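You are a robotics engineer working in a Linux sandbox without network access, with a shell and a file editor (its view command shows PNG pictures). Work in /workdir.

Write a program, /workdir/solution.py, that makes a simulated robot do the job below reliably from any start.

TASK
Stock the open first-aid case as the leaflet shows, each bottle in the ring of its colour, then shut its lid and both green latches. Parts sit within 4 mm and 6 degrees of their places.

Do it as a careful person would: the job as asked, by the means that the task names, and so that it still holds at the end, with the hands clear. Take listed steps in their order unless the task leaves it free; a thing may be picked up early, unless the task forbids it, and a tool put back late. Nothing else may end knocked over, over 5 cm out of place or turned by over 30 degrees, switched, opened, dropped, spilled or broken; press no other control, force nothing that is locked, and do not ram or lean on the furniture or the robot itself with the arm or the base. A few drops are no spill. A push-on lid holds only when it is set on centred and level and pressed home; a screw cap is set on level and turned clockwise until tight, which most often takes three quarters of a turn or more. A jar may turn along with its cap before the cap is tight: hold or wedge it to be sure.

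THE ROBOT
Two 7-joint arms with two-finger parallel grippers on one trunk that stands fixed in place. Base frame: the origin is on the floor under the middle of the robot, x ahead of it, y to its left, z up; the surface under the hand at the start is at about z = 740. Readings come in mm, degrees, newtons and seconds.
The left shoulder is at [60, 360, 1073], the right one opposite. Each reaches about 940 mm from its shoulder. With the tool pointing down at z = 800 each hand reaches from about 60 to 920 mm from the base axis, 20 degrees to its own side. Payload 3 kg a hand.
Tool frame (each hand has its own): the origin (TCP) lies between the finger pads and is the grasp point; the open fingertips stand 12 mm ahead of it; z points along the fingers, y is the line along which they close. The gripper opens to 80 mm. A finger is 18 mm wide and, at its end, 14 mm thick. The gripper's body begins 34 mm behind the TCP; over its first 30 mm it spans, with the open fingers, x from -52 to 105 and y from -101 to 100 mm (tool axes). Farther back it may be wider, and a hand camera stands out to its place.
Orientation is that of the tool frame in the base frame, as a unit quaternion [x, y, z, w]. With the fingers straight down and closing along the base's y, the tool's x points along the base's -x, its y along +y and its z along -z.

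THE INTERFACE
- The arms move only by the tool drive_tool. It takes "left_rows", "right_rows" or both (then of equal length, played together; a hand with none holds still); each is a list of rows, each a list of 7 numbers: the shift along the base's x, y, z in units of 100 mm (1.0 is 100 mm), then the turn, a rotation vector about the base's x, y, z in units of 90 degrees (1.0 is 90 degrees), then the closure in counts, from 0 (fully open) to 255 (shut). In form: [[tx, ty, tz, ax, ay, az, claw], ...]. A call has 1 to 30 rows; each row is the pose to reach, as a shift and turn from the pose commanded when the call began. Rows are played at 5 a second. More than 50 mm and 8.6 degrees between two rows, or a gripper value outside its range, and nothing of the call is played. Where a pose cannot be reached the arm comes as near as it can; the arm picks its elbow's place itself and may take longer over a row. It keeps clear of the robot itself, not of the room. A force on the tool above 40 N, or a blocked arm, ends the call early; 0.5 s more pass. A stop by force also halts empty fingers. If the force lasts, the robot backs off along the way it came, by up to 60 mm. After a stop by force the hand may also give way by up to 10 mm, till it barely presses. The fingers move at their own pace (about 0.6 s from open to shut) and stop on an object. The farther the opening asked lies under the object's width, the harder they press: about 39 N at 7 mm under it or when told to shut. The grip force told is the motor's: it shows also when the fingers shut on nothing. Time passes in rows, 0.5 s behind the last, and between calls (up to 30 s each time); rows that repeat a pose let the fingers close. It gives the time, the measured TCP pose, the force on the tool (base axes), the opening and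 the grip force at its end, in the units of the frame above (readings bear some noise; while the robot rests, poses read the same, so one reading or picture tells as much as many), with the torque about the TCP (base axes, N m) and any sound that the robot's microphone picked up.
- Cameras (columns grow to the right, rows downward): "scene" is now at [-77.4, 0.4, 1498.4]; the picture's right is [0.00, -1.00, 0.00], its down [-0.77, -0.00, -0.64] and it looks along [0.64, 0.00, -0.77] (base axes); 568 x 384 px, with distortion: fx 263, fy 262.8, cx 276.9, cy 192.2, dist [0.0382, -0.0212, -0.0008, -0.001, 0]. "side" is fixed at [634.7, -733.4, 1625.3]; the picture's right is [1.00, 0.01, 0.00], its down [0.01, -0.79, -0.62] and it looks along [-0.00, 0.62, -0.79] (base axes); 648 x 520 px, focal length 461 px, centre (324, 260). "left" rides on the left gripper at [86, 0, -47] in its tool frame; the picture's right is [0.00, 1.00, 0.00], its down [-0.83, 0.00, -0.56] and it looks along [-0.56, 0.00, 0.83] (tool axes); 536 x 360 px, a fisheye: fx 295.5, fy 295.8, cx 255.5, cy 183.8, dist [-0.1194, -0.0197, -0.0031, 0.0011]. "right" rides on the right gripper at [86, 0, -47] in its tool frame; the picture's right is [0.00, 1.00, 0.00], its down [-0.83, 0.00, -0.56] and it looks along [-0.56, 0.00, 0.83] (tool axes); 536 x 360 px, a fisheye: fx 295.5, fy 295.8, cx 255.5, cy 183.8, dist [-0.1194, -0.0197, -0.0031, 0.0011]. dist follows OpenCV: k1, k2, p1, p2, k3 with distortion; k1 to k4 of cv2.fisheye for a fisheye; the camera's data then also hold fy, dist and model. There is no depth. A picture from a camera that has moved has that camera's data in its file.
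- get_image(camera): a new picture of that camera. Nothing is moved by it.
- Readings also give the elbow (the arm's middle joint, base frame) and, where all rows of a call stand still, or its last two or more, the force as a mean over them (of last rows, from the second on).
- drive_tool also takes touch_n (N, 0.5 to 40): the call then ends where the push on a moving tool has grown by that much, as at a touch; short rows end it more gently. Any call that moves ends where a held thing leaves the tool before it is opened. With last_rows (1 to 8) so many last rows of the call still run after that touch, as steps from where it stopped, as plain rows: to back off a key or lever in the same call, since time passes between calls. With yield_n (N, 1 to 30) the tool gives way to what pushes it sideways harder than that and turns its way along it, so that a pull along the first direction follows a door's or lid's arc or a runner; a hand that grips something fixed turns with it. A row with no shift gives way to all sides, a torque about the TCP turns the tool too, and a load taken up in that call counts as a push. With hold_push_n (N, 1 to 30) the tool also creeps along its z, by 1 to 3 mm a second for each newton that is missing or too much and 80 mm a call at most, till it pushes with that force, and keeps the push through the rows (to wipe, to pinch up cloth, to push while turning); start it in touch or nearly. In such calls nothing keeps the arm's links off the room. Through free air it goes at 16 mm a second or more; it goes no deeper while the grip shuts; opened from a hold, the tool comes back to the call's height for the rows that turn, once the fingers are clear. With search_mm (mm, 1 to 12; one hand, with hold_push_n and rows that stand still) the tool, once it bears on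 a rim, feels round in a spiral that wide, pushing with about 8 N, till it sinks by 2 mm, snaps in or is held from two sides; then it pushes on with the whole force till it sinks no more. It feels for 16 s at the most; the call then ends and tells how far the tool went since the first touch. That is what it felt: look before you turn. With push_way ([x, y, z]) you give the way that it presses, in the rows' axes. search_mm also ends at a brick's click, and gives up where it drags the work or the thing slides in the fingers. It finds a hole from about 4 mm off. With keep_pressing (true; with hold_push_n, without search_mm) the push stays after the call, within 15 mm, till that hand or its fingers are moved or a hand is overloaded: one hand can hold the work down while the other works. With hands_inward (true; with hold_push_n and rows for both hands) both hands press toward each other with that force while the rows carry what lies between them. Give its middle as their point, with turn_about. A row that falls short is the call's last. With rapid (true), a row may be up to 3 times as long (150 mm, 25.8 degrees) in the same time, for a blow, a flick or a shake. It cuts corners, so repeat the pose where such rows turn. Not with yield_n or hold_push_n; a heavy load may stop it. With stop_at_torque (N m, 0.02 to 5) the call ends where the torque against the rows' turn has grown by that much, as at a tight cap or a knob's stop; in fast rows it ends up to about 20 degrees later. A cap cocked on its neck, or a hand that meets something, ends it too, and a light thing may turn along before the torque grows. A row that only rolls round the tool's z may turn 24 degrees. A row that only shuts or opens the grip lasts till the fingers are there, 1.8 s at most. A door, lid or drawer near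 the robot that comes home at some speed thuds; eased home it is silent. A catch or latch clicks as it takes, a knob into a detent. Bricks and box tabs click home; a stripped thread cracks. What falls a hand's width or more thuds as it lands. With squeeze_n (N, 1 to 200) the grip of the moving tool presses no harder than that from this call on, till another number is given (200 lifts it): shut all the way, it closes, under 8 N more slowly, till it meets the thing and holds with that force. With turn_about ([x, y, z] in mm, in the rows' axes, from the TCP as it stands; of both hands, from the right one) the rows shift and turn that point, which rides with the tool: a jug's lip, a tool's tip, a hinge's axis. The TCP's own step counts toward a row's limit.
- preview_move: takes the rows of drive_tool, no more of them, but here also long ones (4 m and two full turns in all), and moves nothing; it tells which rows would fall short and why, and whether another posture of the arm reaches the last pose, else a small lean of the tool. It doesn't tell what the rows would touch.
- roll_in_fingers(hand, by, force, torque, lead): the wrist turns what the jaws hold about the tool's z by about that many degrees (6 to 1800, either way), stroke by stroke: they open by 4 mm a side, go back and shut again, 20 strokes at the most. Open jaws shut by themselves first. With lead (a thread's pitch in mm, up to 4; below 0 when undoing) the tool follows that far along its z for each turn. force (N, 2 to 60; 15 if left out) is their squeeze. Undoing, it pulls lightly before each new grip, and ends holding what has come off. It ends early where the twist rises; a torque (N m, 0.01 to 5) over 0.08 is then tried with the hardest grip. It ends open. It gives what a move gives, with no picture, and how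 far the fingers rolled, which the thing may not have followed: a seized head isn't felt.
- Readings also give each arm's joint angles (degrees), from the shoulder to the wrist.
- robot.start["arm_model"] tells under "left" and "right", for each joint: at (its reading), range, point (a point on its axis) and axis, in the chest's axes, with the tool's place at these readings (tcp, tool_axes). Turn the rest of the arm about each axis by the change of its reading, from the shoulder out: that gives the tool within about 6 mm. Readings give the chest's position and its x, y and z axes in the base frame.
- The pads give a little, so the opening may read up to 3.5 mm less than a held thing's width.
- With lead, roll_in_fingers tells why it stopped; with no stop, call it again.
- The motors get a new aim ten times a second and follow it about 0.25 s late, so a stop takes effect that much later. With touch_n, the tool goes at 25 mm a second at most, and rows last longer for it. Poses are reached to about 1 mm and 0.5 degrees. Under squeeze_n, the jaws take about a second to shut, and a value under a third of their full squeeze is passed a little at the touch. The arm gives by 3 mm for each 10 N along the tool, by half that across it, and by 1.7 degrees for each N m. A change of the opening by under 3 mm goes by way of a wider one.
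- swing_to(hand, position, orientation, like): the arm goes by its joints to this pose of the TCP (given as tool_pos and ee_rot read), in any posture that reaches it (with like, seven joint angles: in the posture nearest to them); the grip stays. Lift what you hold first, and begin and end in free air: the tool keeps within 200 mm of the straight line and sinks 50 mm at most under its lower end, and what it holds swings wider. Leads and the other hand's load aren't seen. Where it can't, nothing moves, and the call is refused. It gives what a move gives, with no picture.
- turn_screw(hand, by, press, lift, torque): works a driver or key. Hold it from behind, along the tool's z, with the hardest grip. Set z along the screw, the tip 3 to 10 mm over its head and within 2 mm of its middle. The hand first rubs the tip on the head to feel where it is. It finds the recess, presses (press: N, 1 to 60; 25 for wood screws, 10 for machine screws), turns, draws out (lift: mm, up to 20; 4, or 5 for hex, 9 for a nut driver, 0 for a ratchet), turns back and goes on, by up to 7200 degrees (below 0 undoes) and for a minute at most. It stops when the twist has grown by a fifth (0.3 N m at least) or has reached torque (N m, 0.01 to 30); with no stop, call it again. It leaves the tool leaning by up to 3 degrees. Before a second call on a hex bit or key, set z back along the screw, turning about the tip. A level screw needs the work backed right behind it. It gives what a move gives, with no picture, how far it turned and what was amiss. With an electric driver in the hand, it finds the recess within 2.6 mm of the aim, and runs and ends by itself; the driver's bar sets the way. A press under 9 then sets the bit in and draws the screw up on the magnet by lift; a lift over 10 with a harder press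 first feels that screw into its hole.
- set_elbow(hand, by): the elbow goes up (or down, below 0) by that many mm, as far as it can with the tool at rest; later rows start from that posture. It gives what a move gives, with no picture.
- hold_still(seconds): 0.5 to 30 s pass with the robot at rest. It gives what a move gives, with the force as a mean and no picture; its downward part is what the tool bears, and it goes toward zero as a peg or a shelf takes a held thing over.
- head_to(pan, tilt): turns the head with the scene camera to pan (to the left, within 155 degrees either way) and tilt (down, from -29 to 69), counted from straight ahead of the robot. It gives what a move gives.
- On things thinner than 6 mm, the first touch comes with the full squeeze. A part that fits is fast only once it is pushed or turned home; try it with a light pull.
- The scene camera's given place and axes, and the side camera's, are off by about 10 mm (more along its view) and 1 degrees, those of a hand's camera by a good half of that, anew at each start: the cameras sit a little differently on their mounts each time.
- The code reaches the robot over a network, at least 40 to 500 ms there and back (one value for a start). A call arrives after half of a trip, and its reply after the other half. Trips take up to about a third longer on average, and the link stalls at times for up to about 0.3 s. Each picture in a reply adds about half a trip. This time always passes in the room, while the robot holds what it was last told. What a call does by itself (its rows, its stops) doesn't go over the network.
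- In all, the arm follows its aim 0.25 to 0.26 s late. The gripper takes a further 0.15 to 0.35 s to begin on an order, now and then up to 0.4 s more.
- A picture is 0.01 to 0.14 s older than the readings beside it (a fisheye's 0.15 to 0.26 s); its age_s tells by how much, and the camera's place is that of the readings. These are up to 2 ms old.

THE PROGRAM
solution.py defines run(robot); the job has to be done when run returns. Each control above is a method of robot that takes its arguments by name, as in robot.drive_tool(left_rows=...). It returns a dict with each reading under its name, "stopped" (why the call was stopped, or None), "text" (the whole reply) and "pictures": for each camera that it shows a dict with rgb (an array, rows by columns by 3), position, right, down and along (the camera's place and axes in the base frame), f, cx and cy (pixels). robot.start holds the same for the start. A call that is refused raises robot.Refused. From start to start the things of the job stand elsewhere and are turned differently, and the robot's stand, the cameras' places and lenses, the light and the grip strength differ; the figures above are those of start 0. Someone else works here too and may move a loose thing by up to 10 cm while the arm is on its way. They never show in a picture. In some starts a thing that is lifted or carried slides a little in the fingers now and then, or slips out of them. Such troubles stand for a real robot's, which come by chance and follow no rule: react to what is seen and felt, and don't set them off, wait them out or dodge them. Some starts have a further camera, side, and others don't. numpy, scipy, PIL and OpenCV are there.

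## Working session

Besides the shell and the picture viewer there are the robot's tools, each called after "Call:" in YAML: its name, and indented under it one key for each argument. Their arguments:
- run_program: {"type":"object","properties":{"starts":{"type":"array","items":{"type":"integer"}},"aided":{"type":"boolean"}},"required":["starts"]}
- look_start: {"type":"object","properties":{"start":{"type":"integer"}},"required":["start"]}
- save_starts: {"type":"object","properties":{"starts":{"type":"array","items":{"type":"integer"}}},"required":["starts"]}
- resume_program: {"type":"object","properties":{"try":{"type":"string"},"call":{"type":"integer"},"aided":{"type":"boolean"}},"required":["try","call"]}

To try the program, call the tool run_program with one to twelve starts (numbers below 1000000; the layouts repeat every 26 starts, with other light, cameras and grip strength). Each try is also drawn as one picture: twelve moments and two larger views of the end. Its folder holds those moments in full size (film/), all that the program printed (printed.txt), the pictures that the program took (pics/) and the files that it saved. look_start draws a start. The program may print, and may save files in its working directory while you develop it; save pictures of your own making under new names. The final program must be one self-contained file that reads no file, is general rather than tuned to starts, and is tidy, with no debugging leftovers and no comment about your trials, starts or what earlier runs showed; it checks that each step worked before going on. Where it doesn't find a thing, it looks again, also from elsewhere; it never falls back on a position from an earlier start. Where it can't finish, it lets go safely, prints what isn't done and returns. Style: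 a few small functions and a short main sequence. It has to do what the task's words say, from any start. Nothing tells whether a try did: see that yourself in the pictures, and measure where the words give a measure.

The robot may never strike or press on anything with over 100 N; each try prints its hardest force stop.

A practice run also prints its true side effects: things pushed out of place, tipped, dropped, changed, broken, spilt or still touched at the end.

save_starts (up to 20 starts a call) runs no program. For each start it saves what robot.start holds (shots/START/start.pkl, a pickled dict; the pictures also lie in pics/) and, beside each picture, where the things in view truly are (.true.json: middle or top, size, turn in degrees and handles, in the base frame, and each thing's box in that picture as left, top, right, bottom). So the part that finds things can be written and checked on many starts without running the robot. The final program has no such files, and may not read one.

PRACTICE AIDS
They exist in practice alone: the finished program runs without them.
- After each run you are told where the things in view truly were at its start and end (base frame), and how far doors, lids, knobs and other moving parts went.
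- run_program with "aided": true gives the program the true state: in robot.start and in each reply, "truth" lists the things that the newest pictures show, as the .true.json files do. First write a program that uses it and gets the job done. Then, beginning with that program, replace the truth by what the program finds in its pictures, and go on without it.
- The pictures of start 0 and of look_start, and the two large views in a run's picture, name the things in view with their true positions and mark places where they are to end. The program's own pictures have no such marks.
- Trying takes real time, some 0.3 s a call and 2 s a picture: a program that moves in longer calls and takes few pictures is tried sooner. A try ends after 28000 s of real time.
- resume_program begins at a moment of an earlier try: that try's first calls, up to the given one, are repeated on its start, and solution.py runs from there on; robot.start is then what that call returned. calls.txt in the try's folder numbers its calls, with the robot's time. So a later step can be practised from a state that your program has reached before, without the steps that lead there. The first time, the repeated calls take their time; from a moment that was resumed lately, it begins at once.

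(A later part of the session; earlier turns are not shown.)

Call:
run_program:
  starts: [26,41,43,32,33,37,42,44,47,49,50,51]
  aided: true

```text
start 26: the program did not end by itself; ended at 1977 s after 995 calls; force stops 0; side effects: none; picture: runs/040_start26/film.png
truly, at the start (base frame, mm): first-aid case middle [509.0, 0.0, 780.0], turned 138.0 degrees; low divider middle [721.0, 187.0, 767.0], turned -92.0 degrees; tall divider middle [771.0, 186.0, 780.0], turned -92.0 degrees; chest syrup carton middle [387.0, 412.0, 760.0], turned 52.0 degrees; blue wipes pack middle [632.0, 489.0, 754.0], turned -157.0 degrees; spirit bottle middle [651.0, -289.0, 798.0], turned 60.0 degrees; lotion bottle middle [634.0, -381.0, 789.0], turned -168.0 degrees; saline bottle middle [688.0, -203.0, 788.0], turned 80.0 degrees; iodine bottle middle [900.0, -403.0, 784.0], turned -116.0 degrees; bottle carrier middle [791.0, -221.0, 784.0], turned 178.0 degrees; sleeved gauze bandage middle [490.0, -244.0, 754.0], turned -157.0 degrees; sleeved gauze bandage middle [568.0, -275.0, 754.0], turned 176.0 degrees; pink strapping roll middle [794.0, -404.0, 752.0], turned -74.0 degrees; pink strapping roll middle [724.0, -452.0, 752.0], turned -52.0 degrees; blue strapping roll middle [430.0, -505.0, 752.0], turned 118.0 degrees; blue strapping roll middle [340.0, -251.0, 752.0], turned 149.0 degrees
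truly, at the end (base frame, mm): first-aid case middle [589.0, -80.0, 780.0], turned 137.0 degrees; low divider middle [629.0, -113.0, 765.0], turned 47.0 degrees; tall divider middle [566.0, -55.0, 778.0], turned -133.0 degrees; chest syrup carton middle [660.0, -142.0, 764.0], turned 137.0 degrees; blue wipes pack middle [597.0, -84.0, 758.0], turned 137.0 degrees; spirit bottle middle [508.0, -71.0, 806.0], turned -133.0 degrees; lotion bottle middle [545.0, 32.0, 797.0], turned -105.0 degrees; saline bottle middle [469.0, -49.0, 813.0], turned -162.0 degrees; iodine bottle middle [564.0, -18.0, 792.0], turned 69.0 degrees; bottle carrier middle [527.0, -20.0, 788.0], turned 137.0 degrees; sleeved gauze bandage middle [490.0, -244.0, 754.0], turned -157.0 degrees; sleeved gauze bandage middle [568.0, -275.0, 754.0], turned 176.0 degrees; pink strapping roll middle [794.0, -404.0, 752.0], turned -74.0 degrees; pink strapping roll middle [724.0, -452.0, 752.0], turned -52.0 degrees; blue strapping roll middle [430.0, -505.0, 752.0], turned 118.0 degrees; blue strapping roll middle [340.0, -251.0, 752.0], turned 149.0 degrees

start 41: the program ran to its end; ended at 524 s after 223 calls; force stops 0; side effects: none; picture: runs/040_start41/film.png
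truly, at the start (base frame, mm): first-aid case middle [668.0, 53.0, 780.0], turned 175.0 degrees; low divider middle [663.0, 259.0, 767.0], turned -72.0 degrees; tall divider middle [711.0, 274.0, 780.0], turned -72.0 degrees; chest syrup carton middle [370.0, 497.0, 760.0], turned -65.0 degrees; blue wipes pack middle [710.0, 426.0, 754.0], turned 71.0 degrees; spirit bottle middle [458.0, -466.0, 798.0], turned 106.0 degrees; lotion bottle middle [441.0, -315.0, 789.0], turned 174.0 degrees; saline bottle middle [632.0, -247.0, 788.0], turned -172.0 degrees; iodine bottle middle [685.0, -407.0, 784.0], turned -37.0 degrees; bottle carrier middle [761.0, -172.0, 784.0], turned -157.0 degrees; sleeved gauze bandage middle [407.0, -190.0, 754.0], turned -177.0 degrees; sleeved gauze bandage middle [533.0, -127.0, 754.0], turned -158.0 degrees; pink strapping roll middle [435.0, 41.0, 752.0], turned -173.0 degrees; pink strapping roll middle [575.0, -334.0, 752.0], turned 177.0 degrees; blue strapping roll middle [312.0, -286.0, 752.0], turned 33.0 degrees; blue strapping roll middle [524.0, -399.0, 752.0], turned -23.0 degrees
truly, at the end (base frame, mm): first-aid case middle [668.0, 54.0, 780.0], turned 175.0 degrees; low divider middle [750.0, 48.0, 755.0], turned -69.0 degrees; tall divider middle [643.0, 50.0, 746.0], turned -30.0 degrees; chest syrup carton middle [370.0, 497.0, 760.0], turned -65.0 degrees; blue wipes pack middle [710.0, 426.0, 754.0], turned 71.0 degrees; spirit bottle middle [458.0, -466.0, 798.0], turned 106.0 degrees; lotion bottle middle [441.0, -315.0, 789.0], turned 174.0 degrees; saline bottle middle [632.0, -247.0, 788.0], turned -172.0 degrees; iodine bottle middle [685.0, -407.0, 784.0], turned -37.0 degrees; bottle carrier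 middle [761.0, -172.0, 784.0], turned -157.0 degrees; sleeved gauze bandage middle [407.0, -190.0, 754.0], turned -177.0 degrees; sleeved gauze bandage middle [533.0, -127.0, 754.0], turned -158.0 degrees; pink strapping roll middle [435.0, 41.0, 752.0], turned -173.0 degrees; pink strapping roll middle [575.0, -334.0, 752.0], turned 177.0 degrees; blue strapping roll middle [312.0, -286.0, 752.0], turned 33.0 degrees; blue strapping roll middle [524.0, -399.0, 752.0], turned -23.0 degrees
, line 502, in box_distance
    return (norm(np.maximum(beyond, 0), axis=0) + np.minimum(beyond.max(0), 0)).min(initial=np.inf)
    return sqrt(add.reduce(s, axis=axis, keepdims=keepdims))
  File "solution.py", line 2761, in late
    def late(*a): raise TimeoutError('dev time')
TimeoutError: dev time

END 524 real 3600 cpu 895 open: ['low divider', 'tall divider', 'syrup carton']

start 43: the program ran to its end; ended at 1969 s after 959 calls; force stops 0; side effects: none; picture: runs/040_start43/film.png
truly, at the start (base frame, mm): first-aid case middle [615.0, 116.0, 780.0], turned -89.0 degrees; low divider middle [696.0, 354.0, 767.0], turned -88.0 degrees; tall divider middle [745.0, 356.0, 780.0], turned -88.0 degrees; chest syrup carton middle [644.0, 495.0, 760.0], turned 84.0 degrees; blue wipes pack middle [674.0, 610.0, 754.0], turned -124.0 degrees; spirit bottle middle [653.0, -280.0, 798.0], turned 173.0 degrees; lotion bottle middle [791.0, -228.0, 789.0], turned 69.0 degrees; saline bottle middle [682.0, -80.0, 788.0], turned -67.0 degrees; iodine bottle middle [524.0, -320.0, 784.0], turned 78.0 degrees; bottle carrier middle [863.0, -6.0, 784.0], turned -173.0 degrees; sleeved gauze bandage middle [473.0, -59.0, 754.0], turned 170.0 degrees; sleeved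 gauze bandage middle [556.0, -146.0, 754.0], turned -166.0 degrees; pink strapping roll middle [369.0, -254.0, 752.0], turned -70.0 degrees; pink strapping roll middle [359.0, -186.0, 752.0], turned -124.0 degrees; blue strapping roll middle [481.0, -215.0, 752.0], turned -72.0 degrees; blue strapping roll middle [348.0, -14.0, 752.0], turned 41.0 degrees
truly, at the end (base frame, mm): first-aid case middle [614.0, 115.0, 780.0], turned -89.0 degrees; low divider middle [611.0, 167.0, 765.0], turned -179.0 degrees; tall divider middle [613.0, 81.0, 778.0], turned -179.0 degrees; chest syrup carton middle [609.0, 214.0, 764.0], turned 91.0 degrees; blue wipes pack middle [612.0, 123.0, 758.0], turned 91.0 degrees; spirit bottle middle [653.0, -280.0, 798.0], turned 173.0 degrees; lotion bottle middle [791.0, -228.0, 789.0], turned 69.0 degrees; saline bottle middle [682.0, -80.0, 788.0], turned -67.0 degrees; iodine bottle middle [524.0, -320.0, 784.0], turned 78.0 degrees; bottle carrier middle [863.0, -6.0, 784.0], turned -173.0 degrees; sleeved gauze bandage middle [473.0, -59.0, 754.0], turned 170.0 degrees; sleeved gauze bandage middle [556.0, -146.0, 754.0], turned -166.0 degrees; pink strapping roll middle [369.0, -254.0, 752.0], turned -70.0 degrees; pink strapping roll middle [359.0, -186.0, 752.0], turned -124.0 degrees; blue strapping roll middle [481.0, -215.0, 752.0], turned -72.0 degrees; blue strapping roll middle [348.0, -14.0, 752.0], turned 41.0 degrees
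Not done: placing the syrup carton, placing the bottle carrier, placing the iodine bottle, placing the saline bottle, placing the lotion bottle, placing the spirit bottle, placing the tray, placing the gauze bandage, placing the gauze bandage, placing the blue roll, placing the pink roll, placing the blue roll, placing the pink roll, placing the beige roll, shutting the lid, shutting the left latch, shutting the right latch
END 1968 real 3672 cpu 625 open: ['syrup carton', 'bottle carrier', 'iodine bottle']

start 32: the program ran to its end; ended at 2392 s after 1178 calls; force stops 0; side effects: none; picture: runs/040_start32/film.png
truly, at the start (base frame, mm): first-aid case middle [479.0, -48.0, 780.0], turned 172.0 degrees; low divider middle [725.0, 296.0, 767.0], turned -101.0 degrees; tall divider middle [774.0, 287.0, 780.0], turned -101.0 degrees; chest syrup carton middle [498.0, 418.0, 760.0], turned -100.0 degrees; blue wipes pack middle [681.0, 485.0, 754.0], turned -39.0 degrees; spirit bottle middle [798.0, -383.0, 798.0], turned -88.0 degrees; lotion bottle middle [743.0, -272.0, 789.0], turned -85.0 degrees; saline bottle middle [899.0, -338.0, 788.0], turned -166.0 degrees; iodine bottle middle [697.0, -453.0, 784.0], turned 165.0 degrees; bottle carrier middle [785.0, -49.0, 784.0], turned 166.0 degrees; sleeved gauze bandage middle [494.0, -237.0, 754.0], turned 167.0 degrees; sleeved gauze bandage middle [616.0, -289.0, 754.0], turned 174.0 degrees; pink strapping roll middle [617.0, -418.0, 752.0], turned -158.0 degrees; pink strapping roll middle [418.0, -426.0, 752.0], turned -170.0 degrees; blue strapping roll middle [384.0, -198.0, 752.0], turned -157.0 degrees; blue strapping roll middle [396.0, -268.0, 752.0], turned -89.0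 degrees
truly, at the end (base frame, mm): first-aid case middle [555.0, -5.0, 780.0], turned -169.0 degrees; low divider middle [605.0, 7.0, 765.0], turned 101.0 degrees; tall divider middle [522.0, -10.0, 778.0], turned -79.0 degrees; blue wipes pack middle [563.0, -2.0, 758.0], turned -169.0 degrees; spirit bottle middle [501.0, -66.0, 806.0], turned -17.0 degrees; lotion bottle middle [440.0, 26.0, 797.0], turned -59.0 degrees; saline bottle middle [449.0, -50.0, 796.0], turned 70.0 degrees; iodine bottle middle [492.0, 11.0, 792.0], turned -169.0 degrees; bottle carrier middle [470.0, -20.0, 788.0], turned -169.0 degrees; sleeved gauze bandage middle [662.0, 18.0, 807.0], turned -168.0 degrees; sleeved gauze bandage middle [622.0, 12.0, 807.0], turned 12.0 degrees; pink strapping roll middle [545.0, 46.0, 829.0], turned -145.0 degrees; pink strapping roll middle [546.0, 46.0, 804.0], turned -67.0 degrees; blue strapping roll middle [565.0, -52.0, 829.0], turned 170.0 degrees; blue strapping roll middle [565.0, -52.0, 804.0], turned -100.0 degrees; elastic bandage middle [555.0, -3.0, 817.0], turned -113.0 degrees
The case is stocked and latched.
END 2392 real 3562 cpu 407 open: []

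start 33: the program ran to its end; ended at 2245 s after 1201 calls; force stops 0; side effects: none; picture: runs/040_start33/film.png
truly, at the start (base frame, mm): first-aid case middle [414.0, 41.0, 780.0], turned -179.0 degrees; low divider middle [753.0, 273.0, 767.0], turned -93.0 degrees; tall divider middle [803.0, 271.0, 780.0], turned -93.0 degrees; chest syrup carton middle [581.0, 481.0, 760.0], turned 110.0 degrees; blue wipes pack middle [783.0, 469.0, 754.0], turned 171.0 degrees; spirit bottle middle [450.0, -251.0, 798.0], turned 85.0 degrees; lotion bottle middle [897.0, -449.0, 789.0], turned 143.0 degrees; saline bottle middle [703.0, -501.0, 788.0], turned 82.0 degrees; iodine bottle middle [615.0, -413.0, 784.0], turned 132.0 degrees; bottle carrier middle [851.0, -23.0, 784.0], turned -176.0 degrees; sleeved gauze bandage middle [560.0, -167.0, 754.0], turned -177.0 degrees; sleeved gauze bandage middle [729.0, -267.0, 754.0], turned -156.0 degrees; pink strapping roll middle [768.0, -441.0, 752.0], turned 171.0 degrees; pink strapping roll middle [438.0, -436.0, 752.0], turned 72.0 degrees; blue strapping roll middle [567.0, -345.0, 752.0], turned 172.0 degrees; blue strapping roll middle [938.0, -341.0, 752.0], turned 141.0 degrees
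truly, at the end (base frame, mm): first-aid case middle [414.0, 38.0, 780.0], turned -178.0 degrees; low divider middle [466.0, 41.0, 765.0], turned 92.0 degrees; tall divider middle [380.0, 38.0, 778.0], turned -88.0 degrees; chest syrup carton middle [508.0, 44.0, 764.0], turned 2.0 degrees; blue wipes pack middle [423.0, 40.0, 758.0], turned 2.0 degrees; spirit bottle middle [450.0, -251.0, 798.0], turned 85.0 degrees; lotion bottle middle [300.0, 94.0, 817.0], turned -9.0 degrees; saline bottle middle [319.0, 60.0, 784.0], turned 143.0 degrees; iodine bottle middle [357.0, 63.0, 792.0], turned 128.0 degrees; bottle carrier middle [330.0, 36.0, 788.0], turned -179.0 degrees; sleeved gauze bandage middle [560.0, -167.0, 754.0], turned -177.0 degrees; sleeved gauze bandage middle [729.0, -267.0, 754.0], turned -156.0 degrees; pink strapping roll middle [768.0, -441.0, 752.0], turned 171.0 degrees; pink strapping roll middle [438.0, -436.0, 752.0], turned 72.0 degrees; blue strapping roll middle [567.0, -345.0, 752.0], turned 172.0 degrees; blue strapping roll middle [938.0, -341.0, 752.0], turned 141.0 degrees
Not done: placing the saline bottle, placing the lotion bottle, placing the spirit bottle, placing the tray, placing the gauze bandage, placing the gauze bandage, placing the blue roll, placing the pink roll, placing the blue roll, placing the pink roll, placing the beige roll, shutting the lid, shutting the left latch, shutting the right latch
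END 2245 real 3582 cpu 465 open: ['saline bottle', 'lotion bottle', 'spirit bottle']

start 37: the program ran to its end; ended at 2110 s after 1110 calls; force stops 0; side effects: none; picture: runs/040_start37/film.png
truly, at the start (base frame, mm): first-aid case middle [593.0, 46.0, 780.0], turned -100.0 degrees; low divider middle [694.0, 320.0, 767.0], turned -70.0 degrees; tall divider middle [741.0, 337.0, 780.0], turned -70.0 degrees; chest syrup carton middle [405.0, 478.0, 760.0], turned 1.0 degrees; blue wipes pack middle [688.0, 504.0, 754.0], turned -30.0 degrees; spirit bottle middle [624.0, -148.0, 798.0], turned -89.0 degrees; lotion bottle middle [581.0, -385.0, 789.0], turned -103.0 degrees; saline bottle middle [693.0, -212.0, 788.0], turned -86.0 degrees; iodine bottle middle [919.0, -225.0, 784.0], turned -33.0 degrees; bottle carrier middle [849.0, -106.0, 784.0], turned -72.0 degrees; sleeved gauze bandage middle [503.0, -225.0, 754.0], turned 164.0 degrees; sleeved gauze bandage middle [571.0, -195.0, 754.0], turned -180.0 degrees; pink strapping roll middle [355.0, -276.0, 752.0], turned -173.0 degrees; pink strapping roll middle [809.0, -325.0, 752.0], turned 139.0 degrees; blue strapping roll middle [740.0, -310.0, 752.0], turned -144.0 degrees; blue strapping roll middle [432.0, -93.0, 752.0], turned -53.0 degrees
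truly, at the end (base frame, mm): first-aid case middle [593.0, 46.0, 780.0], turned -60.0 degrees; low divider middle [566.0, 90.0, 765.0], turned 30.0 degrees; tall divider middle [609.0, 16.0, 778.0], turned -150.0 degrees; blue wipes pack middle [587.0, 53.0, 758.0], turned -60.0 degrees; spirit bottle middle [670.0, 14.0, 806.0], turned 150.0 degrees; lotion bottle middle [603.0, -74.0, 797.0], turned -88.0 degrees; saline bottle middle [672.0, -40.0, 796.0], turned -58.0 degrees; iodine bottle middle [601.0, -20.0, 792.0], turned 83.0 degrees; bottle carrier middle [636.0, -30.0, 788.0], turned -60.0 degrees; sleeved gauze bandage middle [556.0, 105.0, 806.0], turned 120.0 degrees; sleeved gauze bandage middle [537.0, 140.0, 806.0], turned 120.0 degrees; pink strapping roll middle [355.0, -276.0, 752.0], turned -173.0 degrees; pink strapping roll middle [809.0, -325.0, 752.0], turned 139.0 degrees; blue strapping roll middle [740.0, -310.0, 752.0], turned -144.0 degrees; blue strapping roll middle [634.0, 70.0, 804.0], turned 37.0 degrees; elastic bandage middle [404.0, -20.0, 765.0], turned 20.0 degrees
, pose)
  File "solution.py", line 1239, in release_height
    if empty.hand_room(shift(z=item.drop) @ pose) > 0.4:
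  File "solution.py", line 559, in hand_room
    near = moved(inv(pose), self.points[(abs(self.points - moved(pose, (10, 0, -60))) < 160).all(1)])
  File "solution.py", line 51, in moved
    def moved(pose, points):
    
  File "solution.py", line 2761, in late
    def late(*a): raise TimeoutError('dev time')
TimeoutError: dev time

END 2110 real 3600 cpu 492 open: ['pink roll', 'blue roll', 'pink roll']

start 42: the program ran to its end; ended at 3746 s after 1584 calls; force stops 0; side effects: none; picture: runs/040_start42/film.png
truly, at the start (base frame, mm): first-aid case middle [604.0, -36.0, 780.0], turned -90.0 degrees; low divider middle [738.0, 128.0, 767.0], turned -104.0 degrees; tall divider middle [787.0, 116.0, 780.0], turned -104.0 degrees; chest syrup carton middle [531.0, 394.0, 760.0], turned -87.0 degrees; blue wipes pack middle [650.0, 290.0, 754.0], turned 58.0 degrees; spirit bottle middle [737.0, -355.0, 798.0], turned 79.0 degrees; lotion bottle middle [378.0, -241.0, 789.0], turned 8.0 degrees; saline bottle middle [753.0, -236.0, 788.0], turned -111.0 degrees; iodine bottle middle [493.0, -474.0, 784.0], turned -138.0 degrees; bottle carrier middle [926.0, -136.0, 784.0], turned -138.0 degrees; sleeved gauze bandage middle [532.0, -301.0, 754.0], turned -179.0 degrees; sleeved gauze bandage middle [634.0, -342.0, 754.0], turned 145.0 degrees; pink strapping roll middle [693.0, -548.0, 752.0], turned 69.0 degrees; pink strapping roll middle [894.0, -397.0, 752.0], turned 32.0 degrees; blue strapping roll middle [568.0, -471.0, 752.0], turned -176.0 degrees; blue strapping roll middle [827.0, -392.0, 752.0], turned -131.0 degrees
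truly, at the end (base frame, mm): first-aid case middle [564.0, -36.0, 780.0], turned -50.0 degrees; low divider middle [529.0, 2.0, 765.0], turned -140.0 degrees; tall divider middle [584.0, -64.0, 778.0], turned 40.0 degrees; chest syrup carton middle [502.0, 36.0, 764.0], turned -50.0 degrees; blue wipes pack middle [556.0, -31.0, 758.0], turned 130.0 degrees; spirit bottle middle [645.0, -55.0, 806.0], turned -16.0 degrees; lotion bottle middle [593.0, -153.0, 797.0], turned -42.0 degrees; saline bottle middle [656.0, -107.0, 796.0], turned -71.0 degrees; iodine bottle middle [582.0, -100.0, 792.0], turned -98.0 degrees; bottle carrier middle [619.0, -104.0, 788.0], turned -50.0 degrees; sleeved gauze bandage middle [495.0, 47.0, 806.0], turned 130.0 degrees; sleeved gauze bandage middle [520.0, 16.0, 806.0], turned 131.0 degrees; pink strapping roll middle [524.0, -69.0, 804.0], turned 154.0 degrees; pink strapping roll middle [524.0, -69.0, 829.0], turned 100.0 degrees; blue strapping roll middle [601.0, -6.0, 829.0], turned -106.0 degrees; blue strapping roll middle [600.0, -6.0, 804.0], turned -165.0 degrees
Not done: placing the beige roll, shutting the lid, shutting the left latch, shutting the right latch
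END 3746 real 5179 cpu 1264 open: ['beige roll']

start 44: the program ran to its end; ended at 492 s after 225 calls; force stops 0; side effects: none; picture: runs/040_start44/film.png
truly, at the start (base frame, mm): first-aid case middle [658.0, 59.0, 780.0], turned 8.0 degrees; low divider middle [790.0, 262.0, 767.0], turned -72.0 degrees; tall divider middle [837.0, 277.0, 780.0], turned -72.0 degrees; chest syrup carton middle [769.0, 549.0, 760.0], turned -78.0 degrees; blue wipes pack middle [563.0, 479.0, 754.0], turned -4.0 degrees; spirit bottle middle [784.0, -327.0, 798.0], turned 116.0 degrees; lotion bottle middle [607.0, -396.0, 789.0], turned -99.0 degrees; saline bottle middle [740.0, -92.0, 788.0], turned 136.0 degrees; iodine bottle middle [900.0, 29.0, 784.0], turned -60.0 degrees; bottle carrier middle [902.0, -185.0, 784.0], turned -161.0 degrees; sleeved gauze bandage middle [604.0, -189.0, 754.0], turned 173.0 degrees; sleeved gauze bandage middle [691.0, -242.0, 754.0], turned -171.0 degrees; pink strapping roll middle [804.0, -417.0, 752.0], turned 82.0 degrees; pink strapping roll middle [923.0, -373.0, 752.0], turned 96.0 degrees; blue strapping roll middle [776.0, -243.0, 752.0], turned -19.0 degrees; blue strapping roll middle [508.0, -238.0, 752.0], turned -73.0 degrees
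truly, at the end (base frame, mm): first-aid case middle [657.0, 58.0, 780.0], turned 8.0 degrees; low divider middle [606.0, 49.0, 768.0], turned 98.0 degrees; tall divider middle [645.0, 89.0, 746.0], turned 8.0 degrees; chest syrup carton middle [769.0, 549.0, 760.0], turned -78.0 degrees; blue wipes pack middle [563.0, 479.0, 754.0], turned -4.0 degrees; spirit bottle middle [784.0, -327.0, 798.0], turned 116.0 degrees; lotion bottle middle [607.0, -396.0, 789.0], turned -99.0 degrees; saline bottle middle [740.0, -92.0, 788.0], turned 136.0 degrees; iodine bottle middle [900.0, 29.0, 784.0], turned -60.0 degrees; bottle carrier middle [902.0, -185.0, 784.0], turned -161.0 degrees; sleeved gauze bandage middle [604.0, -189.0, 754.0], turned 173.0 degrees; sleeved gauze bandage middle [691.0, -242.0, 754.0], turned -171.0 degrees; pink strapping roll middle [804.0, -417.0, 752.0], turned 82.0 degrees; pink strapping roll middle [923.0, -373.0, 752.0], turned 96.0 degrees; blue strapping roll middle [776.0, -243.0, 752.0], turned -19.0 degrees; blue strapping roll middle [508.0, -238.0, 752.0], turned -73.0 degrees
pose = posed(np.c_[aside, across, np.cross(aside, across)], point) @ turn(y=pitch) @ shift(z=depth - shallower - 12)
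    axisc = normalize_axis_index(axisc, len(shape), msg_prefix='axisc')
  File "solution.py", line 2761, in late
    def late(*a): raise TimeoutError('dev time')
TimeoutError: dev time

END 492 real 3600 cpu 910 open: ['tall divider', 'syrup carton', 'wipes pack']

start 47: the program ran to its end; ended at 2059 s after 924 calls; force stops 0; side effects: none; picture: runs/040_start47/film.png
truly, at the start (base frame, mm): first-aid case middle [588.0, -68.0, 780.0], turned -97.0 degrees; low divider middle [733.0, 267.0, 767.0], turned -77.0 degrees; tall divider middle [782.0, 279.0, 780.0], turned -77.0 degrees; chest syrup carton middle [628.0, 440.0, 760.0], turned 140.0 degrees; blue wipes pack middle [788.0, 436.0, 754.0], turned -46.0 degrees; spirit bottle middle [386.0, -144.0, 798.0], turned 51.0 degrees; lotion bottle middle [695.0, -494.0, 789.0], turned 81.0 degrees; saline bottle middle [891.0, -449.0, 788.0], turned 8.0 degrees; iodine bottle middle [706.0, -331.0, 784.0], turned 116.0 degrees; bottle carrier middle [870.0, -9.0, 784.0], turned 91.0 degrees; sleeved gauze bandage middle [452.0, -295.0, 754.0], turned -144.0 degrees; sleeved gauze bandage middle [576.0, -306.0, 754.0], turned 173.0 degrees; pink strapping roll middle [619.0, -444.0, 752.0], turned 67.0 degrees; pink strapping roll middle [473.0, -478.0, 752.0], turned -123.0 degrees; blue strapping roll middle [617.0, -518.0, 752.0], turned 153.0 degrees; blue strapping roll middle [813.0, -382.0, 752.0], turned 97.0 degrees
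truly, at the end (base frame, mm): first-aid case middle [589.0, -66.0, 780.0], turned -157.0 degrees; low divider middle [636.0, -44.0, 765.0], turned 113.0 degrees; tall divider middle [557.0, -77.0, 778.0], turned 113.0 degrees; chest syrup carton middle [676.0, -27.0, 764.0], turned 23.0 degrees; blue wipes pack middle [598.0, -59.0, 758.0], turned -157.0 degrees; spirit bottle middle [537.0, -86.0, 821.0], turned 146.0 degrees; lotion bottle middle [469.0, -57.0, 797.0], turned 147.0 degrees; saline bottle middle [526.0, -139.0, 784.0], turned -70.0 degrees; iodine bottle middle [521.0, -57.0, 794.0], turned -177.0 degrees; bottle carrier middle [509.0, -96.0, 788.0], turned -157.0 degrees; sleeved gauze bandage middle [452.0, -295.0, 754.0], turned -144.0 degrees; sleeved gauze bandage middle [576.0, -306.0, 754.0], turned 173.0 degrees; pink strapping roll middle [619.0, -444.0, 752.0], turned 67.0 degrees; pink strapping roll middle [473.0, -478.0, 752.0], turned -123.0 degrees; blue strapping roll middle [617.0, -518.0, 752.0], turned 153.0 degrees; blue strapping roll middle [813.0, -382.0, 752.0], turned 97.0 degrees
)
  File "solution.py", line 736, in sees
    seen[seen] = ~part.hides(self.eye, points[seen])
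  File "solution.py", line 285, in hides
    return self.shape.hides(moved(inward, eye), moved(inward, points))
  File "solution.py", line 184, in hides
    middles = np.array([(x - eye[0]) / rays[0], (y - eye[1]) / rays[1], closest / flat])
  File "solution.py", line 2761, in late
    def late(*a): raise TimeoutError('dev time')
TimeoutError: dev time

END 2058 real 3600 cpu 520 open: ['saline bottle', 'spirit bottle', 'tray']

start 49: the program ran to its end; ended at 2291 s after 1281 calls; force stops 0; side effects: none; picture: runs/040_start49/film.png
truly, at the start (base frame, mm): first-aid case middle [687.0, 62.0, 780.0], turned 0.0 degrees; low divider middle [785.0, 352.0, 767.0], turned -74.0 degrees; tall divider middle [833.0, 366.0, 780.0], turned -74.0 degrees; chest syrup carton middle [645.0, 489.0, 760.0], turned 29.0 degrees; blue wipes pack middle [793.0, 545.0, 754.0], turned -64.0 degrees; spirit bottle middle [714.0, -272.0, 798.0], turned -16.0 degrees; lotion bottle middle [848.0, -424.0, 789.0], turned -33.0 degrees; saline bottle middle [422.0, -323.0, 788.0], turned -15.0 degrees; iodine bottle middle [758.0, -339.0, 784.0], turned 119.0 degrees; bottle carrier middle [867.0, -196.0, 784.0], turned -33.0 degrees; sleeved gauze bandage middle [570.0, -215.0, 754.0], turned -178.0 degrees; sleeved gauze bandage middle [664.0, -129.0, 754.0], turned -168.0 degrees; pink strapping roll middle [440.0, -189.0, 752.0], turned 97.0 degrees; pink strapping roll middle [670.0, -349.0, 752.0], turned 8.0 degrees; blue strapping roll middle [753.0, -437.0, 752.0], turned 161.0 degrees; blue strapping roll middle [837.0, -336.0, 752.0], turned -12.0 degrees
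truly, at the end (base frame, mm): first-aid case middle [687.0, 61.0, 780.0], turned 0.0 degrees; low divider middle [634.0, 58.0, 765.0], turned -90.0 degrees; tall divider middle [721.0, 59.0, 778.0], turned -90.0 degrees; chest syrup carton middle [592.0, 59.0, 764.0], turned 0.0 degrees; blue wipes pack middle [677.0, 60.0, 758.0], turned 0.0 degrees; spirit bottle middle [749.0, 110.0, 806.0], turned 28.0 degrees; lotion bottle middle [791.0, 8.0, 797.0], turned 12.0 degrees; saline bottle middle [798.0, 85.0, 796.0], turned -166.0 degrees; iodine bottle middle [743.0, 33.0, 792.0], turned 147.0 degrees; bottle carrier middle [771.0, 59.0, 788.0], turned -1.0 degrees; sleeved gauze bandage middle [577.0, 60.0, 806.0], turned -1.0 degrees; sleeved gauze bandage middle [617.0, 59.0, 806.0], turned -1.0 degrees; pink strapping roll middle [686.0, 9.0, 804.0], turned 45.0 degrees; pink strapping roll middle [686.0, 9.0, 829.0], turned 2.0 degrees; blue strapping roll middle [687.0, 109.0, 829.0], turned -169.0 degrees; blue strapping roll middle [687.0, 108.0, 804.0], turned 102.0 degrees
[0]
  File "scipy/spatial/_ckdtree.pyx", line 829, in scipy.spatial._ckdtree.cKDTree.query
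    def _reshape_dispatcher(a, /, shape=None, order=None, *, newshape=None,
    
  File "solution.py", line 2761, in late
    def late(*a): raise TimeoutError('dev time')
TimeoutError: dev time

END 2290 real 3600 cpu 406 open: []

start 50: the program ran to its end; ended at 4636 s after 2075 calls; force stops 0; side effects: none; picture: runs/040_start50/film.png
truly, at the start (base frame, mm): first-aid case middle [638.0, 84.0, 780.0], turned 22.0 degrees; low divider middle [765.0, 315.0, 767.0], turned -90.0 degrees; tall divider middle [815.0, 315.0, 780.0], turned -90.0 degrees; chest syrup carton middle [605.0, 544.0, 760.0], turned -115.0 degrees; blue wipes pack middle [752.0, 477.0, 754.0], turned 161.0 degrees; spirit bottle middle [596.0, -354.0, 798.0], turned -170.0 degrees; lotion bottle middle [352.0, -265.0, 789.0], turned 137.0 degrees; saline bottle middle [895.0, 102.0, 788.0], turned 51.0 degrees; iodine bottle middle [788.0, -259.0, 784.0], turned 11.0 degrees; bottle carrier middle [878.0, -134.0, 784.0], turned -5.0 degrees; sleeved gauze bandage middle [452.0, -130.0, 754.0], turned -165.0 degrees; sleeved gauze bandage middle [613.0, -212.0, 754.0], turned 160.0 degrees; pink strapping roll middle [844.0, -347.0, 752.0], turned 67.0 degrees; pink strapping roll middle [627.0, -430.0, 752.0], turned 122.0 degrees; blue strapping roll middle [697.0, -161.0, 752.0], turned -123.0 degrees; blue strapping roll middle [503.0, -290.0, 752.0], turned 129.0 degrees
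truly, at the end (base frame, mm): first-aid case middle [601.0, 123.0, 780.0], turned 23.0 degrees; low divider middle [554.0, 100.0, 765.0], turned 113.0 degrees; tall divider middle [633.0, 134.0, 778.0], turned -67.0 degrees; chest syrup carton middle [515.0, 83.0, 764.0], turned -157.0 degrees; blue wipes pack middle [593.0, 117.0, 758.0], turned 23.0 degrees; spirit bottle middle [641.0, 192.0, 806.0], turned -57.0 degrees; lotion bottle middle [721.0, 116.0, 797.0], turned 6.0 degrees; saline bottle middle [695.0, 188.0, 796.0], turned 120.0 degrees; iodine bottle middle [667.0, 120.0, 792.0], turned 49.0 degrees; bottle carrier middle [681.0, 154.0, 788.0], turned 23.0 degrees; sleeved gauze bandage middle [501.0, 79.0, 806.0], turned 23.0 degrees; sleeved gauze bandage middle [537.0, 93.0, 806.0], turned -157.0 degrees; pink strapping roll middle [620.0, 75.0, 804.0], turned -35.0 degrees; pink strapping roll middle [627.0, -430.0, 752.0], turned 122.0 degrees; blue strapping roll middle [562.0, 135.0, 804.0], turned 72.0 degrees; blue strapping roll middle [503.0, -290.0, 752.0], turned 129.0 degrees
dev stop
END 4636 real 5516 cpu 1051 open: ['blue roll', 'blue roll', 'pink roll']

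start 51: the program ran to its end; ended at 1676 s after 815 calls; force stops 0; side effects: none; picture: runs/040_start51/film.png
truly, at the start (base frame, mm): first-aid case middle [632.0, -63.0, 780.0], turned -179.0 degrees; low divider middle [729.0, 186.0, 767.0], turned -91.0 degrees; tall divider middle [779.0, 184.0, 780.0], turned -91.0 degrees; chest syrup carton middle [481.0, 358.0, 760.0], turned -87.0 degrees; blue wipes pack middle [697.0, 422.0, 754.0], turned 24.0 degrees; spirit bottle middle [767.0, -419.0, 798.0], turned 78.0 degrees; lotion bottle middle [846.0, -470.0, 789.0], turned 56.0 degrees; saline bottle middle [657.0, -463.0, 788.0], turned 113.0 degrees; iodine bottle middle [592.0, -479.0, 784.0], turned -51.0 degrees; bottle carrier middle [880.0, -176.0, 784.0], turned 3.0 degrees; sleeved gauze bandage middle [497.0, -320.0, 754.0], turned 168.0 degrees; sleeved gauze bandage middle [569.0, -314.0, 754.0], turned -173.0 degrees; pink strapping roll middle [364.0, -193.0, 752.0], turned 172.0 degrees; pink strapping roll middle [345.0, -322.0, 752.0], turned -26.0 degrees; blue strapping roll middle [676.0, -296.0, 752.0], turned 59.0 degrees; blue strapping roll middle [323.0, -435.0, 752.0], turned 164.0 degrees
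truly, at the end (base frame, mm): first-aid case middle [513.0, -146.0, 780.0], turned -178.0 degrees; low divider middle [565.0, -142.0, 765.0], turned 92.0 degrees; tall divider middle [479.0, -145.0, 778.0], turned -88.0 degrees; chest syrup carton middle [609.0, -140.0, 764.0], turned -178.0 degrees; blue wipes pack middle [506.0, -139.0, 758.0], turned 2.0 degrees; spirit bottle middle [524.0, -171.0, 802.0], turned -44.0 degrees; lotion bottle middle [404.0, -97.0, 797.0], turned 43.0 degrees; saline bottle middle [428.0, -184.0, 784.0], turned 61.0 degrees; iodine bottle middle [452.0, -121.0, 792.0], turned 91.0 degrees; bottle carrier middle [427.0, -148.0, 788.0], turned -178.0 degrees; sleeved gauze bandage middle [497.0, -320.0, 754.0], turned 168.0 degrees; sleeved gauze bandage middle [569.0, -314.0, 754.0], turned -173.0 degrees; pink strapping roll middle [300.0, -100.0, 752.0], turned -144.0 degrees; pink strapping roll middle [345.0, -322.0, 752.0], turned -26.0 degrees; blue strapping roll middle [676.0, -296.0, 752.0], turned 59.0 degrees; blue strapping roll middle [323.0, -435.0, 752.0], turned 164.0 degrees
 line 1347, in any_grips
    for grip in rough_grips(space, item, *makeshift)]
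  File "solution.py", line 1304, in rough_grips
    if (box_distance(hand.fingers, moved(inv(item.pose @ pose), near)) > 0.5 and hand.hand_room(item.pose @ pose) > 0.5
  File "solution.py", line 497, in box_distance
    def box_distance(boxes, points):
    
  File "solution.py", line 2761, in late
    def late(*a): raise TimeoutError('dev time')
TimeoutError: dev time

END 1675 real 3600 cpu 590 open: ['saline bottle', 'spirit bottle', 'tray']
```

```bash
cd /workdir && grep -n "DROP\|MAXREAL" z_dev.py | head -20; cat mk.sh; wc -l src/*.py; ls runs | tail -14
```

```text
23:    if tag.isupper() and not DROP and line.split(' ',2)[2]!=DEV.get('last'): print(line[:110].replace('TROUBLE case','!'));DEV['last']=line.split(' ',2)[2]
27:MAXBAD=60;MAXREAL=3600
41:DROP=0.0
44:    if it is None or not DROP: DEV['carry']=None;return
49:        DEV['carry']=it;DEV['count']=rng.integers(3,9) if DEV['w'].items.index(it)>=DEV['first'] and rng.random()<DROP and it not in DEV.setdefault('dropped',[]) else -1
65:DROP=0.35;SEED=2;FIRSTS=[0,0,0,2,4,5,9,10]
71:    try: signal.signal(signal.SIGALRM,late);signal.alarm(MAXREAL)
cd /workdir; cat src/*.py z_dev.py > solution.py; python -c "import ast;ast.parse(open('solution.py').read())"; python -m pyflakes solution.py 2>/dev/null | head
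    93 src/a_geometry.py
   290 src/b_parts.py
    92 src/c_kin.py
   214 src/d_arm.py
   198 src/e_view.py
   173 src/f_find.py
   322 src/g_plan.py
   335 src/h_world.py
   106 src/i_way.py
   473 src/j_handle.py
   210 src/k_stock.py
   108 src/l_shut.py
    77 src/m_main.py
  2691 total
039_start46
039_start48
040_start26
040_start32
040_start33
040_start37
040_start41
040_start42
040_start43
040_start44
040_start47
040_start49
040_start50
040_start51
```

```bash
cd /workdir && cat src/k_stock.py src/m_main.py
```

```text
# ---------------------------------------------------------------- stocking the case

def seek_case(world):
    """Finds the case again, with what is in it, from new sides each time."""
    case, aside = world.case, (0, 35, -35)[world.case.searches % 3]
    views = [view for arm in world.arms if not arm.held for view in looks_at(world, arm, [
        (case.middle, (yaw + aside) * arm.mirror, 68, 500) for yaw in (-40, 25, 90)])]
    case.searches += 1
    if views:
        last, colours, found = case.pose, ColourMap(views, case.middle[:2] + [[-330], [330]]), []
        for case.pose in [last, *colours.guesses(world.kit_shape(), np.eye(4), yaw_of(last) + np.arange(-48, 49, 4), world.on_table, 3)]:
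            found.append((rating(case, views, world.solids(case), FLAT * 2), case.pose))
        score, pose = max(found, key=lambda guess: guess[0])
        case.pose, case.lost = (pose, False) if score > 0.2 else (last, True)
        log("seek", case, views, score, step_to(last, pose))


def sights_round(world, arm, point):
    """Four sights of a point from as many sides, where nothing of the case hides it; other ones each time."""
    toward = np.degrees(np.arctan2(*(point - arm.chain.shoulder)[1::-1])) + arm.chance.uniform(-25, 25)
    sights = [(point, toward + yaw, dip, 330) for yaw, dip in zip(range(-110, 111, 10), cycle((55, 66, 78)))]
    eyes = [(arm.looking(*sight) @ arm.mount)[:3, 3] for sight in sights]
    sights = [sight for sight, eye in zip(sights, eyes)
              if not any(part.hides(eye, point[None] + UP * 20)[0] for part in (world.case, world.lid))] or sights
    return [sights[index] for index in np.unique(np.linspace(0, len(sights) - 1, 4).astype(int))]


def look_round(world, item, point):
    """Seeks an item, if it is lost, in pictures taken from all round a point."""
    centre = np.r_[point[:2], TABLE + 25]
    arm = world.arms_for(centre)[0]
    views = item.lost and looks_at(world, arm, sights_round(world, arm, centre))
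    if views:
        if any(in_sight(world, world.case, view) for view in views) and not spot(world, world.case, views):
            seek_case(world)
        locate(world, item, views, centre)


def sweep(world, items):
    """Seeks lost items all over the table, from new sides each time; then closer where their colours show, and in the case."""
    views = [view for arm in world.arms for view in looks_at(world, arm, table_sights(arm, arm.chance.uniform(-45, 45)))]
    colours = ColourMap(views, WORKTOP, [world.case, world.lid])
    if world.rack.offset is None:
        find_rack(world, colours, 0.25)
    find_items(world, colours, [item for item in items if item.lost], False, 0.12)
    log("sweep", items[0], views, [item.name for item in items if item.lost])
    for item in [item for item in items if item.lost]:
        for place in glimpses(world, item, views)[item.searches % 3:][:1] + [world.case.middle] * (item.offset is not None):
            look_round(world, item, place)


def seek(world, items):
    """Looks for lost items: first where they last were, then everywhere else."""
    for item in [item for item in items if item.offset is not None]:
        look_round(world, item, item.middle)
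    if any(item.lost for item in items):
        sweep(world, items)
    for item in items:
        item.searches = (item.searches + 1) * item.lost


def fetch(world, items, choice):
    """Picks up the first of some items that there is a way to by a choice of grips. Tells whether there was one."""
    for bound, rank, item in product((18, 45) if choice in (direct_grips, proper_grips) else (HOPELESS,), (0, 1), items):
        arm = world.arms_for(item.middle)[rank]
        space = world.space(arm, item)
        plan = plan_fetch(space, item, *choice(space, item), choice is direct_grips, bound)
        if plan:
            log("plan", item, [], arm.side, choice.__name__[:-6], plan[1].cost, plan[0].pose[:3, 3])
            park(world, arm.other)
            pick_up(world, arm, item, *plan)
            return True
    return False


def make_way(world, suits, fixed=()):
    """Slides the case to a stand that suits, or sets aside a thing that keeps it from that."""
    plan = suits and plan_way(world, suits, fixed)
    if plan:
        in_the_way, goal, arm, approach = plan
        log("way", world.case, [], [item.name for item in in_the_way], step_to(world.case.pose, goal))
        if not in_the_way:
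            park(world, arm.other)
            slide_case(world, goal, arm, approach)
        elif fetch(world, in_the_way, proper_grips):
            own = moved(inv(world.case.pose), np.vstack([world.case.skin, world.lid.skin])[::20])
            set_aside(world, world.carrier(), [moved(pose, own) for pose in slide_path(world.case.pose, goal)])
    return bool(plan)


def near_seat(item):
    """Whether an item is a pack or a gauze bandage that only needs to be drawn onto its seat."""
    level = item.miss()[1] < 20 if item.shape is GAUZE else item.shape in PACKS and item.tilt < 4 and lies_flat(item)
    return level and item.base is item.host and item.miss()[0] < 25


def seating_steps(_, item):
    """The step that draws an item onto its seat, if it is near that."""
    return [min((step_to(item.pose, item.host.pose @ item.seat @ twin) for twin in item.twins), key=norm) * [1, 1, 0, 0, 0, 1]] * int(near_seat(item))


def grips_after(space, item, step):
    """How many grips, up to twenty, there would be on an item after a step."""
    guess = copy(item)
    guess.nudge(step)
    return len(list(islice(rough_grips(space, guess, *MAKESHIFTS[0]), 20)))


def hemmed_in(world, item):
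    """Whether an item lies flat with little room for the hand, and has not been drawn about much yet."""
    return lies_flat(item) and item.shoves < 3 and grips_after(world.space(world.arms[0], item), item, np.zeros(6)) < 20


def freeing_steps(world, item):
    """The steps that draw an item to where it is in reach and least hemmed in, best first. None for one that would topple."""
    def gaps(step):
        return item.shape.distance(moved(inv(nudged(item.centred, step)), near) + item.shape.middle)

    def cost(step):
        reach = min(norm((item.middle + step[:3] - arm.chain.shoulder)[:2]) for arm in world.arms)
        return norm(np.maximum(1 - gaps(step) / wanted, 0)) + norm(step * [1, 1, 0, 0, 0, 4]) / 60 + max(abs(reach - 520) - 150, 0) / 10

    def is_free(step):
        overlaps = [norm(np.maximum(1 - gaps(step * share), 0)) for share in spread(0, 1, 6 / norm(step))]
        return max(overlaps) < overlaps[0] + 1.5 and world.on_table(item.middle + step[:3], 50)

    space, extent = world.space(world.arms[0], item), np.ptp(item.skin, axis=0)
    near = space.near(item.middle, 140 if item.base else 320)
    near = near[near[:, 2] > item.skin[:, 2].min() + np.clip(extent[2] / 6, 2, 5)]
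    wanted = np.where(near[:, 2] > item.skin[:, 2].max() + 35, 110, 35)
    steps = [np.r_[turn(z=yaw_of(world.case.pose) + heading)[:3, 0] * far, 0, 0, spin]
             for heading, far, spin in product(range(0, 360, 30), (12, 25, 50, 90, 130), (0, 15, -15))]
    steps = islice(filter(is_free, sorted(steps, key=cost)), 0, 22, 3) if extent[2] < 1.3 * max(extent[:2]) else []
    return sorted(steps, key=lambda step: -grips_after(space, item, step))


def shove(world, items, choice):
    """Draws the first of some items that can be by one of a choice of steps. Tells whether there was one."""
    return any(drag(world, arm, item, step) for item in items if item.shoves < 6
               for step in choice(world, item) for arm in world.arms_for(item.middle))


def work_loose(world, items):
    """Pinches one of some items anyhow, or draws it into more room, as chance has it. Tells whether either could be done."""
    ways = world.arms[0].chance.permutation([(fetch, askew_grips), (shove, freeing_steps)])
    return any(way(world, items, choice) for way, choice in ways)


def review(world):
    """Looks into the case from above with both hands, and measures it and the items in sight anew."""
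    views = [view for arm in world.arms for view in looks_at(world, arm, [
        (world.case.middle, yaw_of(world.case.pose) + 90 + 35 * arm.mirror, 78, 350)])]
    world.case.lost = not spot(world, world.case, views)
    if world.case.lost:
        raise Trouble("the case is not where it was")
    for item in world.items:
        if item.seated and any(in_sight(world, item, view) for view in views):
            guess = copy(item)
            score, guess.pose = fit_level(world, item, views)
            log("review", item, views, score, guess.miss())
            if score < 0.2 or guess.miss()[0] > (3.2 if near_seat(item) else 6):
                item.pose, item.seated, item.lost = guess.pose, False, score < 0.2 or not near_seat(item)


def deliver(world, arm, waiting):
    """Puts the held item in if its turn has come and the grip suits. Else it is set aside for a better grip,
    or changes hands if it cannot be stood up."""
    item = arm.held
    if item.doubted:
        park(world, arm.other)
        show_load(world, arm)
    park(world, arm.other)
    due = item in waiting and item.tries < 2 and not item.askew
    approach = due and plan_place(world.space(arm), item, item.grip, item.host.pose, item.berths)
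    handover = not (approach or item.askew or stances(item, item.grip)) and plan_handover(world, arm)
    if approach:
        put_in(world, arm, approach)
    elif handover:
        hand_over(world, arm, *handover)
    else:
        set_aside(world, arm, for_other=item in waiting and not can_place(world, arm, item))


def get_at(world, items):
    """Does the simplest thing that brings one of some items nearer to its seat. Tells whether there was any."""
    return (shove(world, items, seating_steps) or fetch(world, items, direct_grips)
            or make_way(world, seat_test(world, items), items) or fetch(world, items, proper_grips)
            or fetch(world, [item for item in items if item.tilt > 10], any_grips)
            or shove(world, (item for item in items if hemmed_in(world, item)), freeing_steps)
            or make_way(world, access_test(world, items) or top_test(world, items), items)
            or fetch(world, items, any_grips) or work_loose(world, items))


def advance(world, waiting):
    """Takes one step toward stocking some waiting items. What lies astray in the case comes first."""
    lost, found = [item for item in world.items if item.lost], [item for item in waiting if not item.lost]
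    astray = [item for item in found if item.base]
    if world.carrier():
        deliver(world, world.carrier(), waiting)
    elif any(item.searches == 0 for item in lost):
        seek(world, lost)
    elif not (get_at(world, astray) or get_at(world, [item for item in found if item not in astray])):
        seek_case(world)
        for item in found:
            item.lost = True
        seek(world, lost + found)
        if not any(item.seated for item in waiting):
            raise Trouble(f"the {waiting[0].name} cannot be found or got at")


# ---------------------------------------------------------------- the job

def regroup(world):
    """After trouble: notes what has left the fingers, lifts the hands a little and looks round."""
    for arm in world.arms:
        if arm.held and not holds(arm, arm.held.width):
            arm.held.put_on(None)
            arm.held.lost, arm.held = True, None
        elif arm.held:
            arm.held.doubted = True
        if arm.pose[2, 3] < TABLE + 200:
            ways = lifts(world.space(arm), arm.posture)
            arm.drive(arm.chain.tool(ways[1][1][-1]) if ways[1:] else shift(z=25) @ arm.pose, pace=5, touch_n=10)
            watch_table(world, arm.look())


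def undone(world):
    """What is still to do, in words."""
    return ([f"placing the {item.name}" for item in world.items if not item.seated]
            + ["shutting the lid"] * (world.lid_angle > 2)
            + [f"shutting the {('left', 'right')[index]} latch" for index in world.open_latches()])


def take_step(world):
    """Does the next thing: stocking in the leaflet's order, then the lid, then the latches."""
    waiting = next(filter(None, ([item for item in step if not item.seated] for step in world.steps)), None)
    if world.case.lost:
        seek_case(world)
    elif waiting:
        advance(world, waiting)
        upcoming = next((item for item in world.items if not item.seated), None)
        if upcoming not in waiting and upcoming in (world.tray, None):
            review(world)
        if upcoming is None:
            look_at_case(world)
    else:
        if world.lid_angle <= 2:
            shut_latch(world, min(world.open_latches(), key=lambda index: world.pressed[index]))
        elif can_shut(world) or not make_way(world, lambda: can_shut(world)):
            lower_lid(world)
        look_at_case(world)


def work(world):
    """Takes step after step till all is done, or too many have brought nothing."""
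    fewest, idle = np.inf, 0
    while undone(world) and idle < 32:
        fewest, idle = (len(undone(world)), 0) if len(undone(world)) < fewest else (fewest, idle + 1)
        try:
            take_step(world)
        except Trouble as trouble:
            log("TROUBLE", world.case, [], str(trouble))
            idle += 1
            regroup(world)


def withdraw(world):
    """Sets down what is still held, and takes both hands away."""
    for arm in sorted(world.arms, key=lambda arm: bool(arm.held)):
        if arm.held:
            set_aside(world, arm)
        park(world, arm)


def run(robot):
    world = World(robot)
    log("world", world, [])
    try:
        take_stock(world, meet_the_case(world))
        log("stock", world.case, [], [item.name for item in world.items if item.lost], world.lid_angle)
        work(world)
        withdraw(world)
    except Trouble as trouble:
        print("Stopped:", trouble)
    print("Not done: " + ", ".join(undone(world)) if undone(world) else "The case is stocked and latched.")
```

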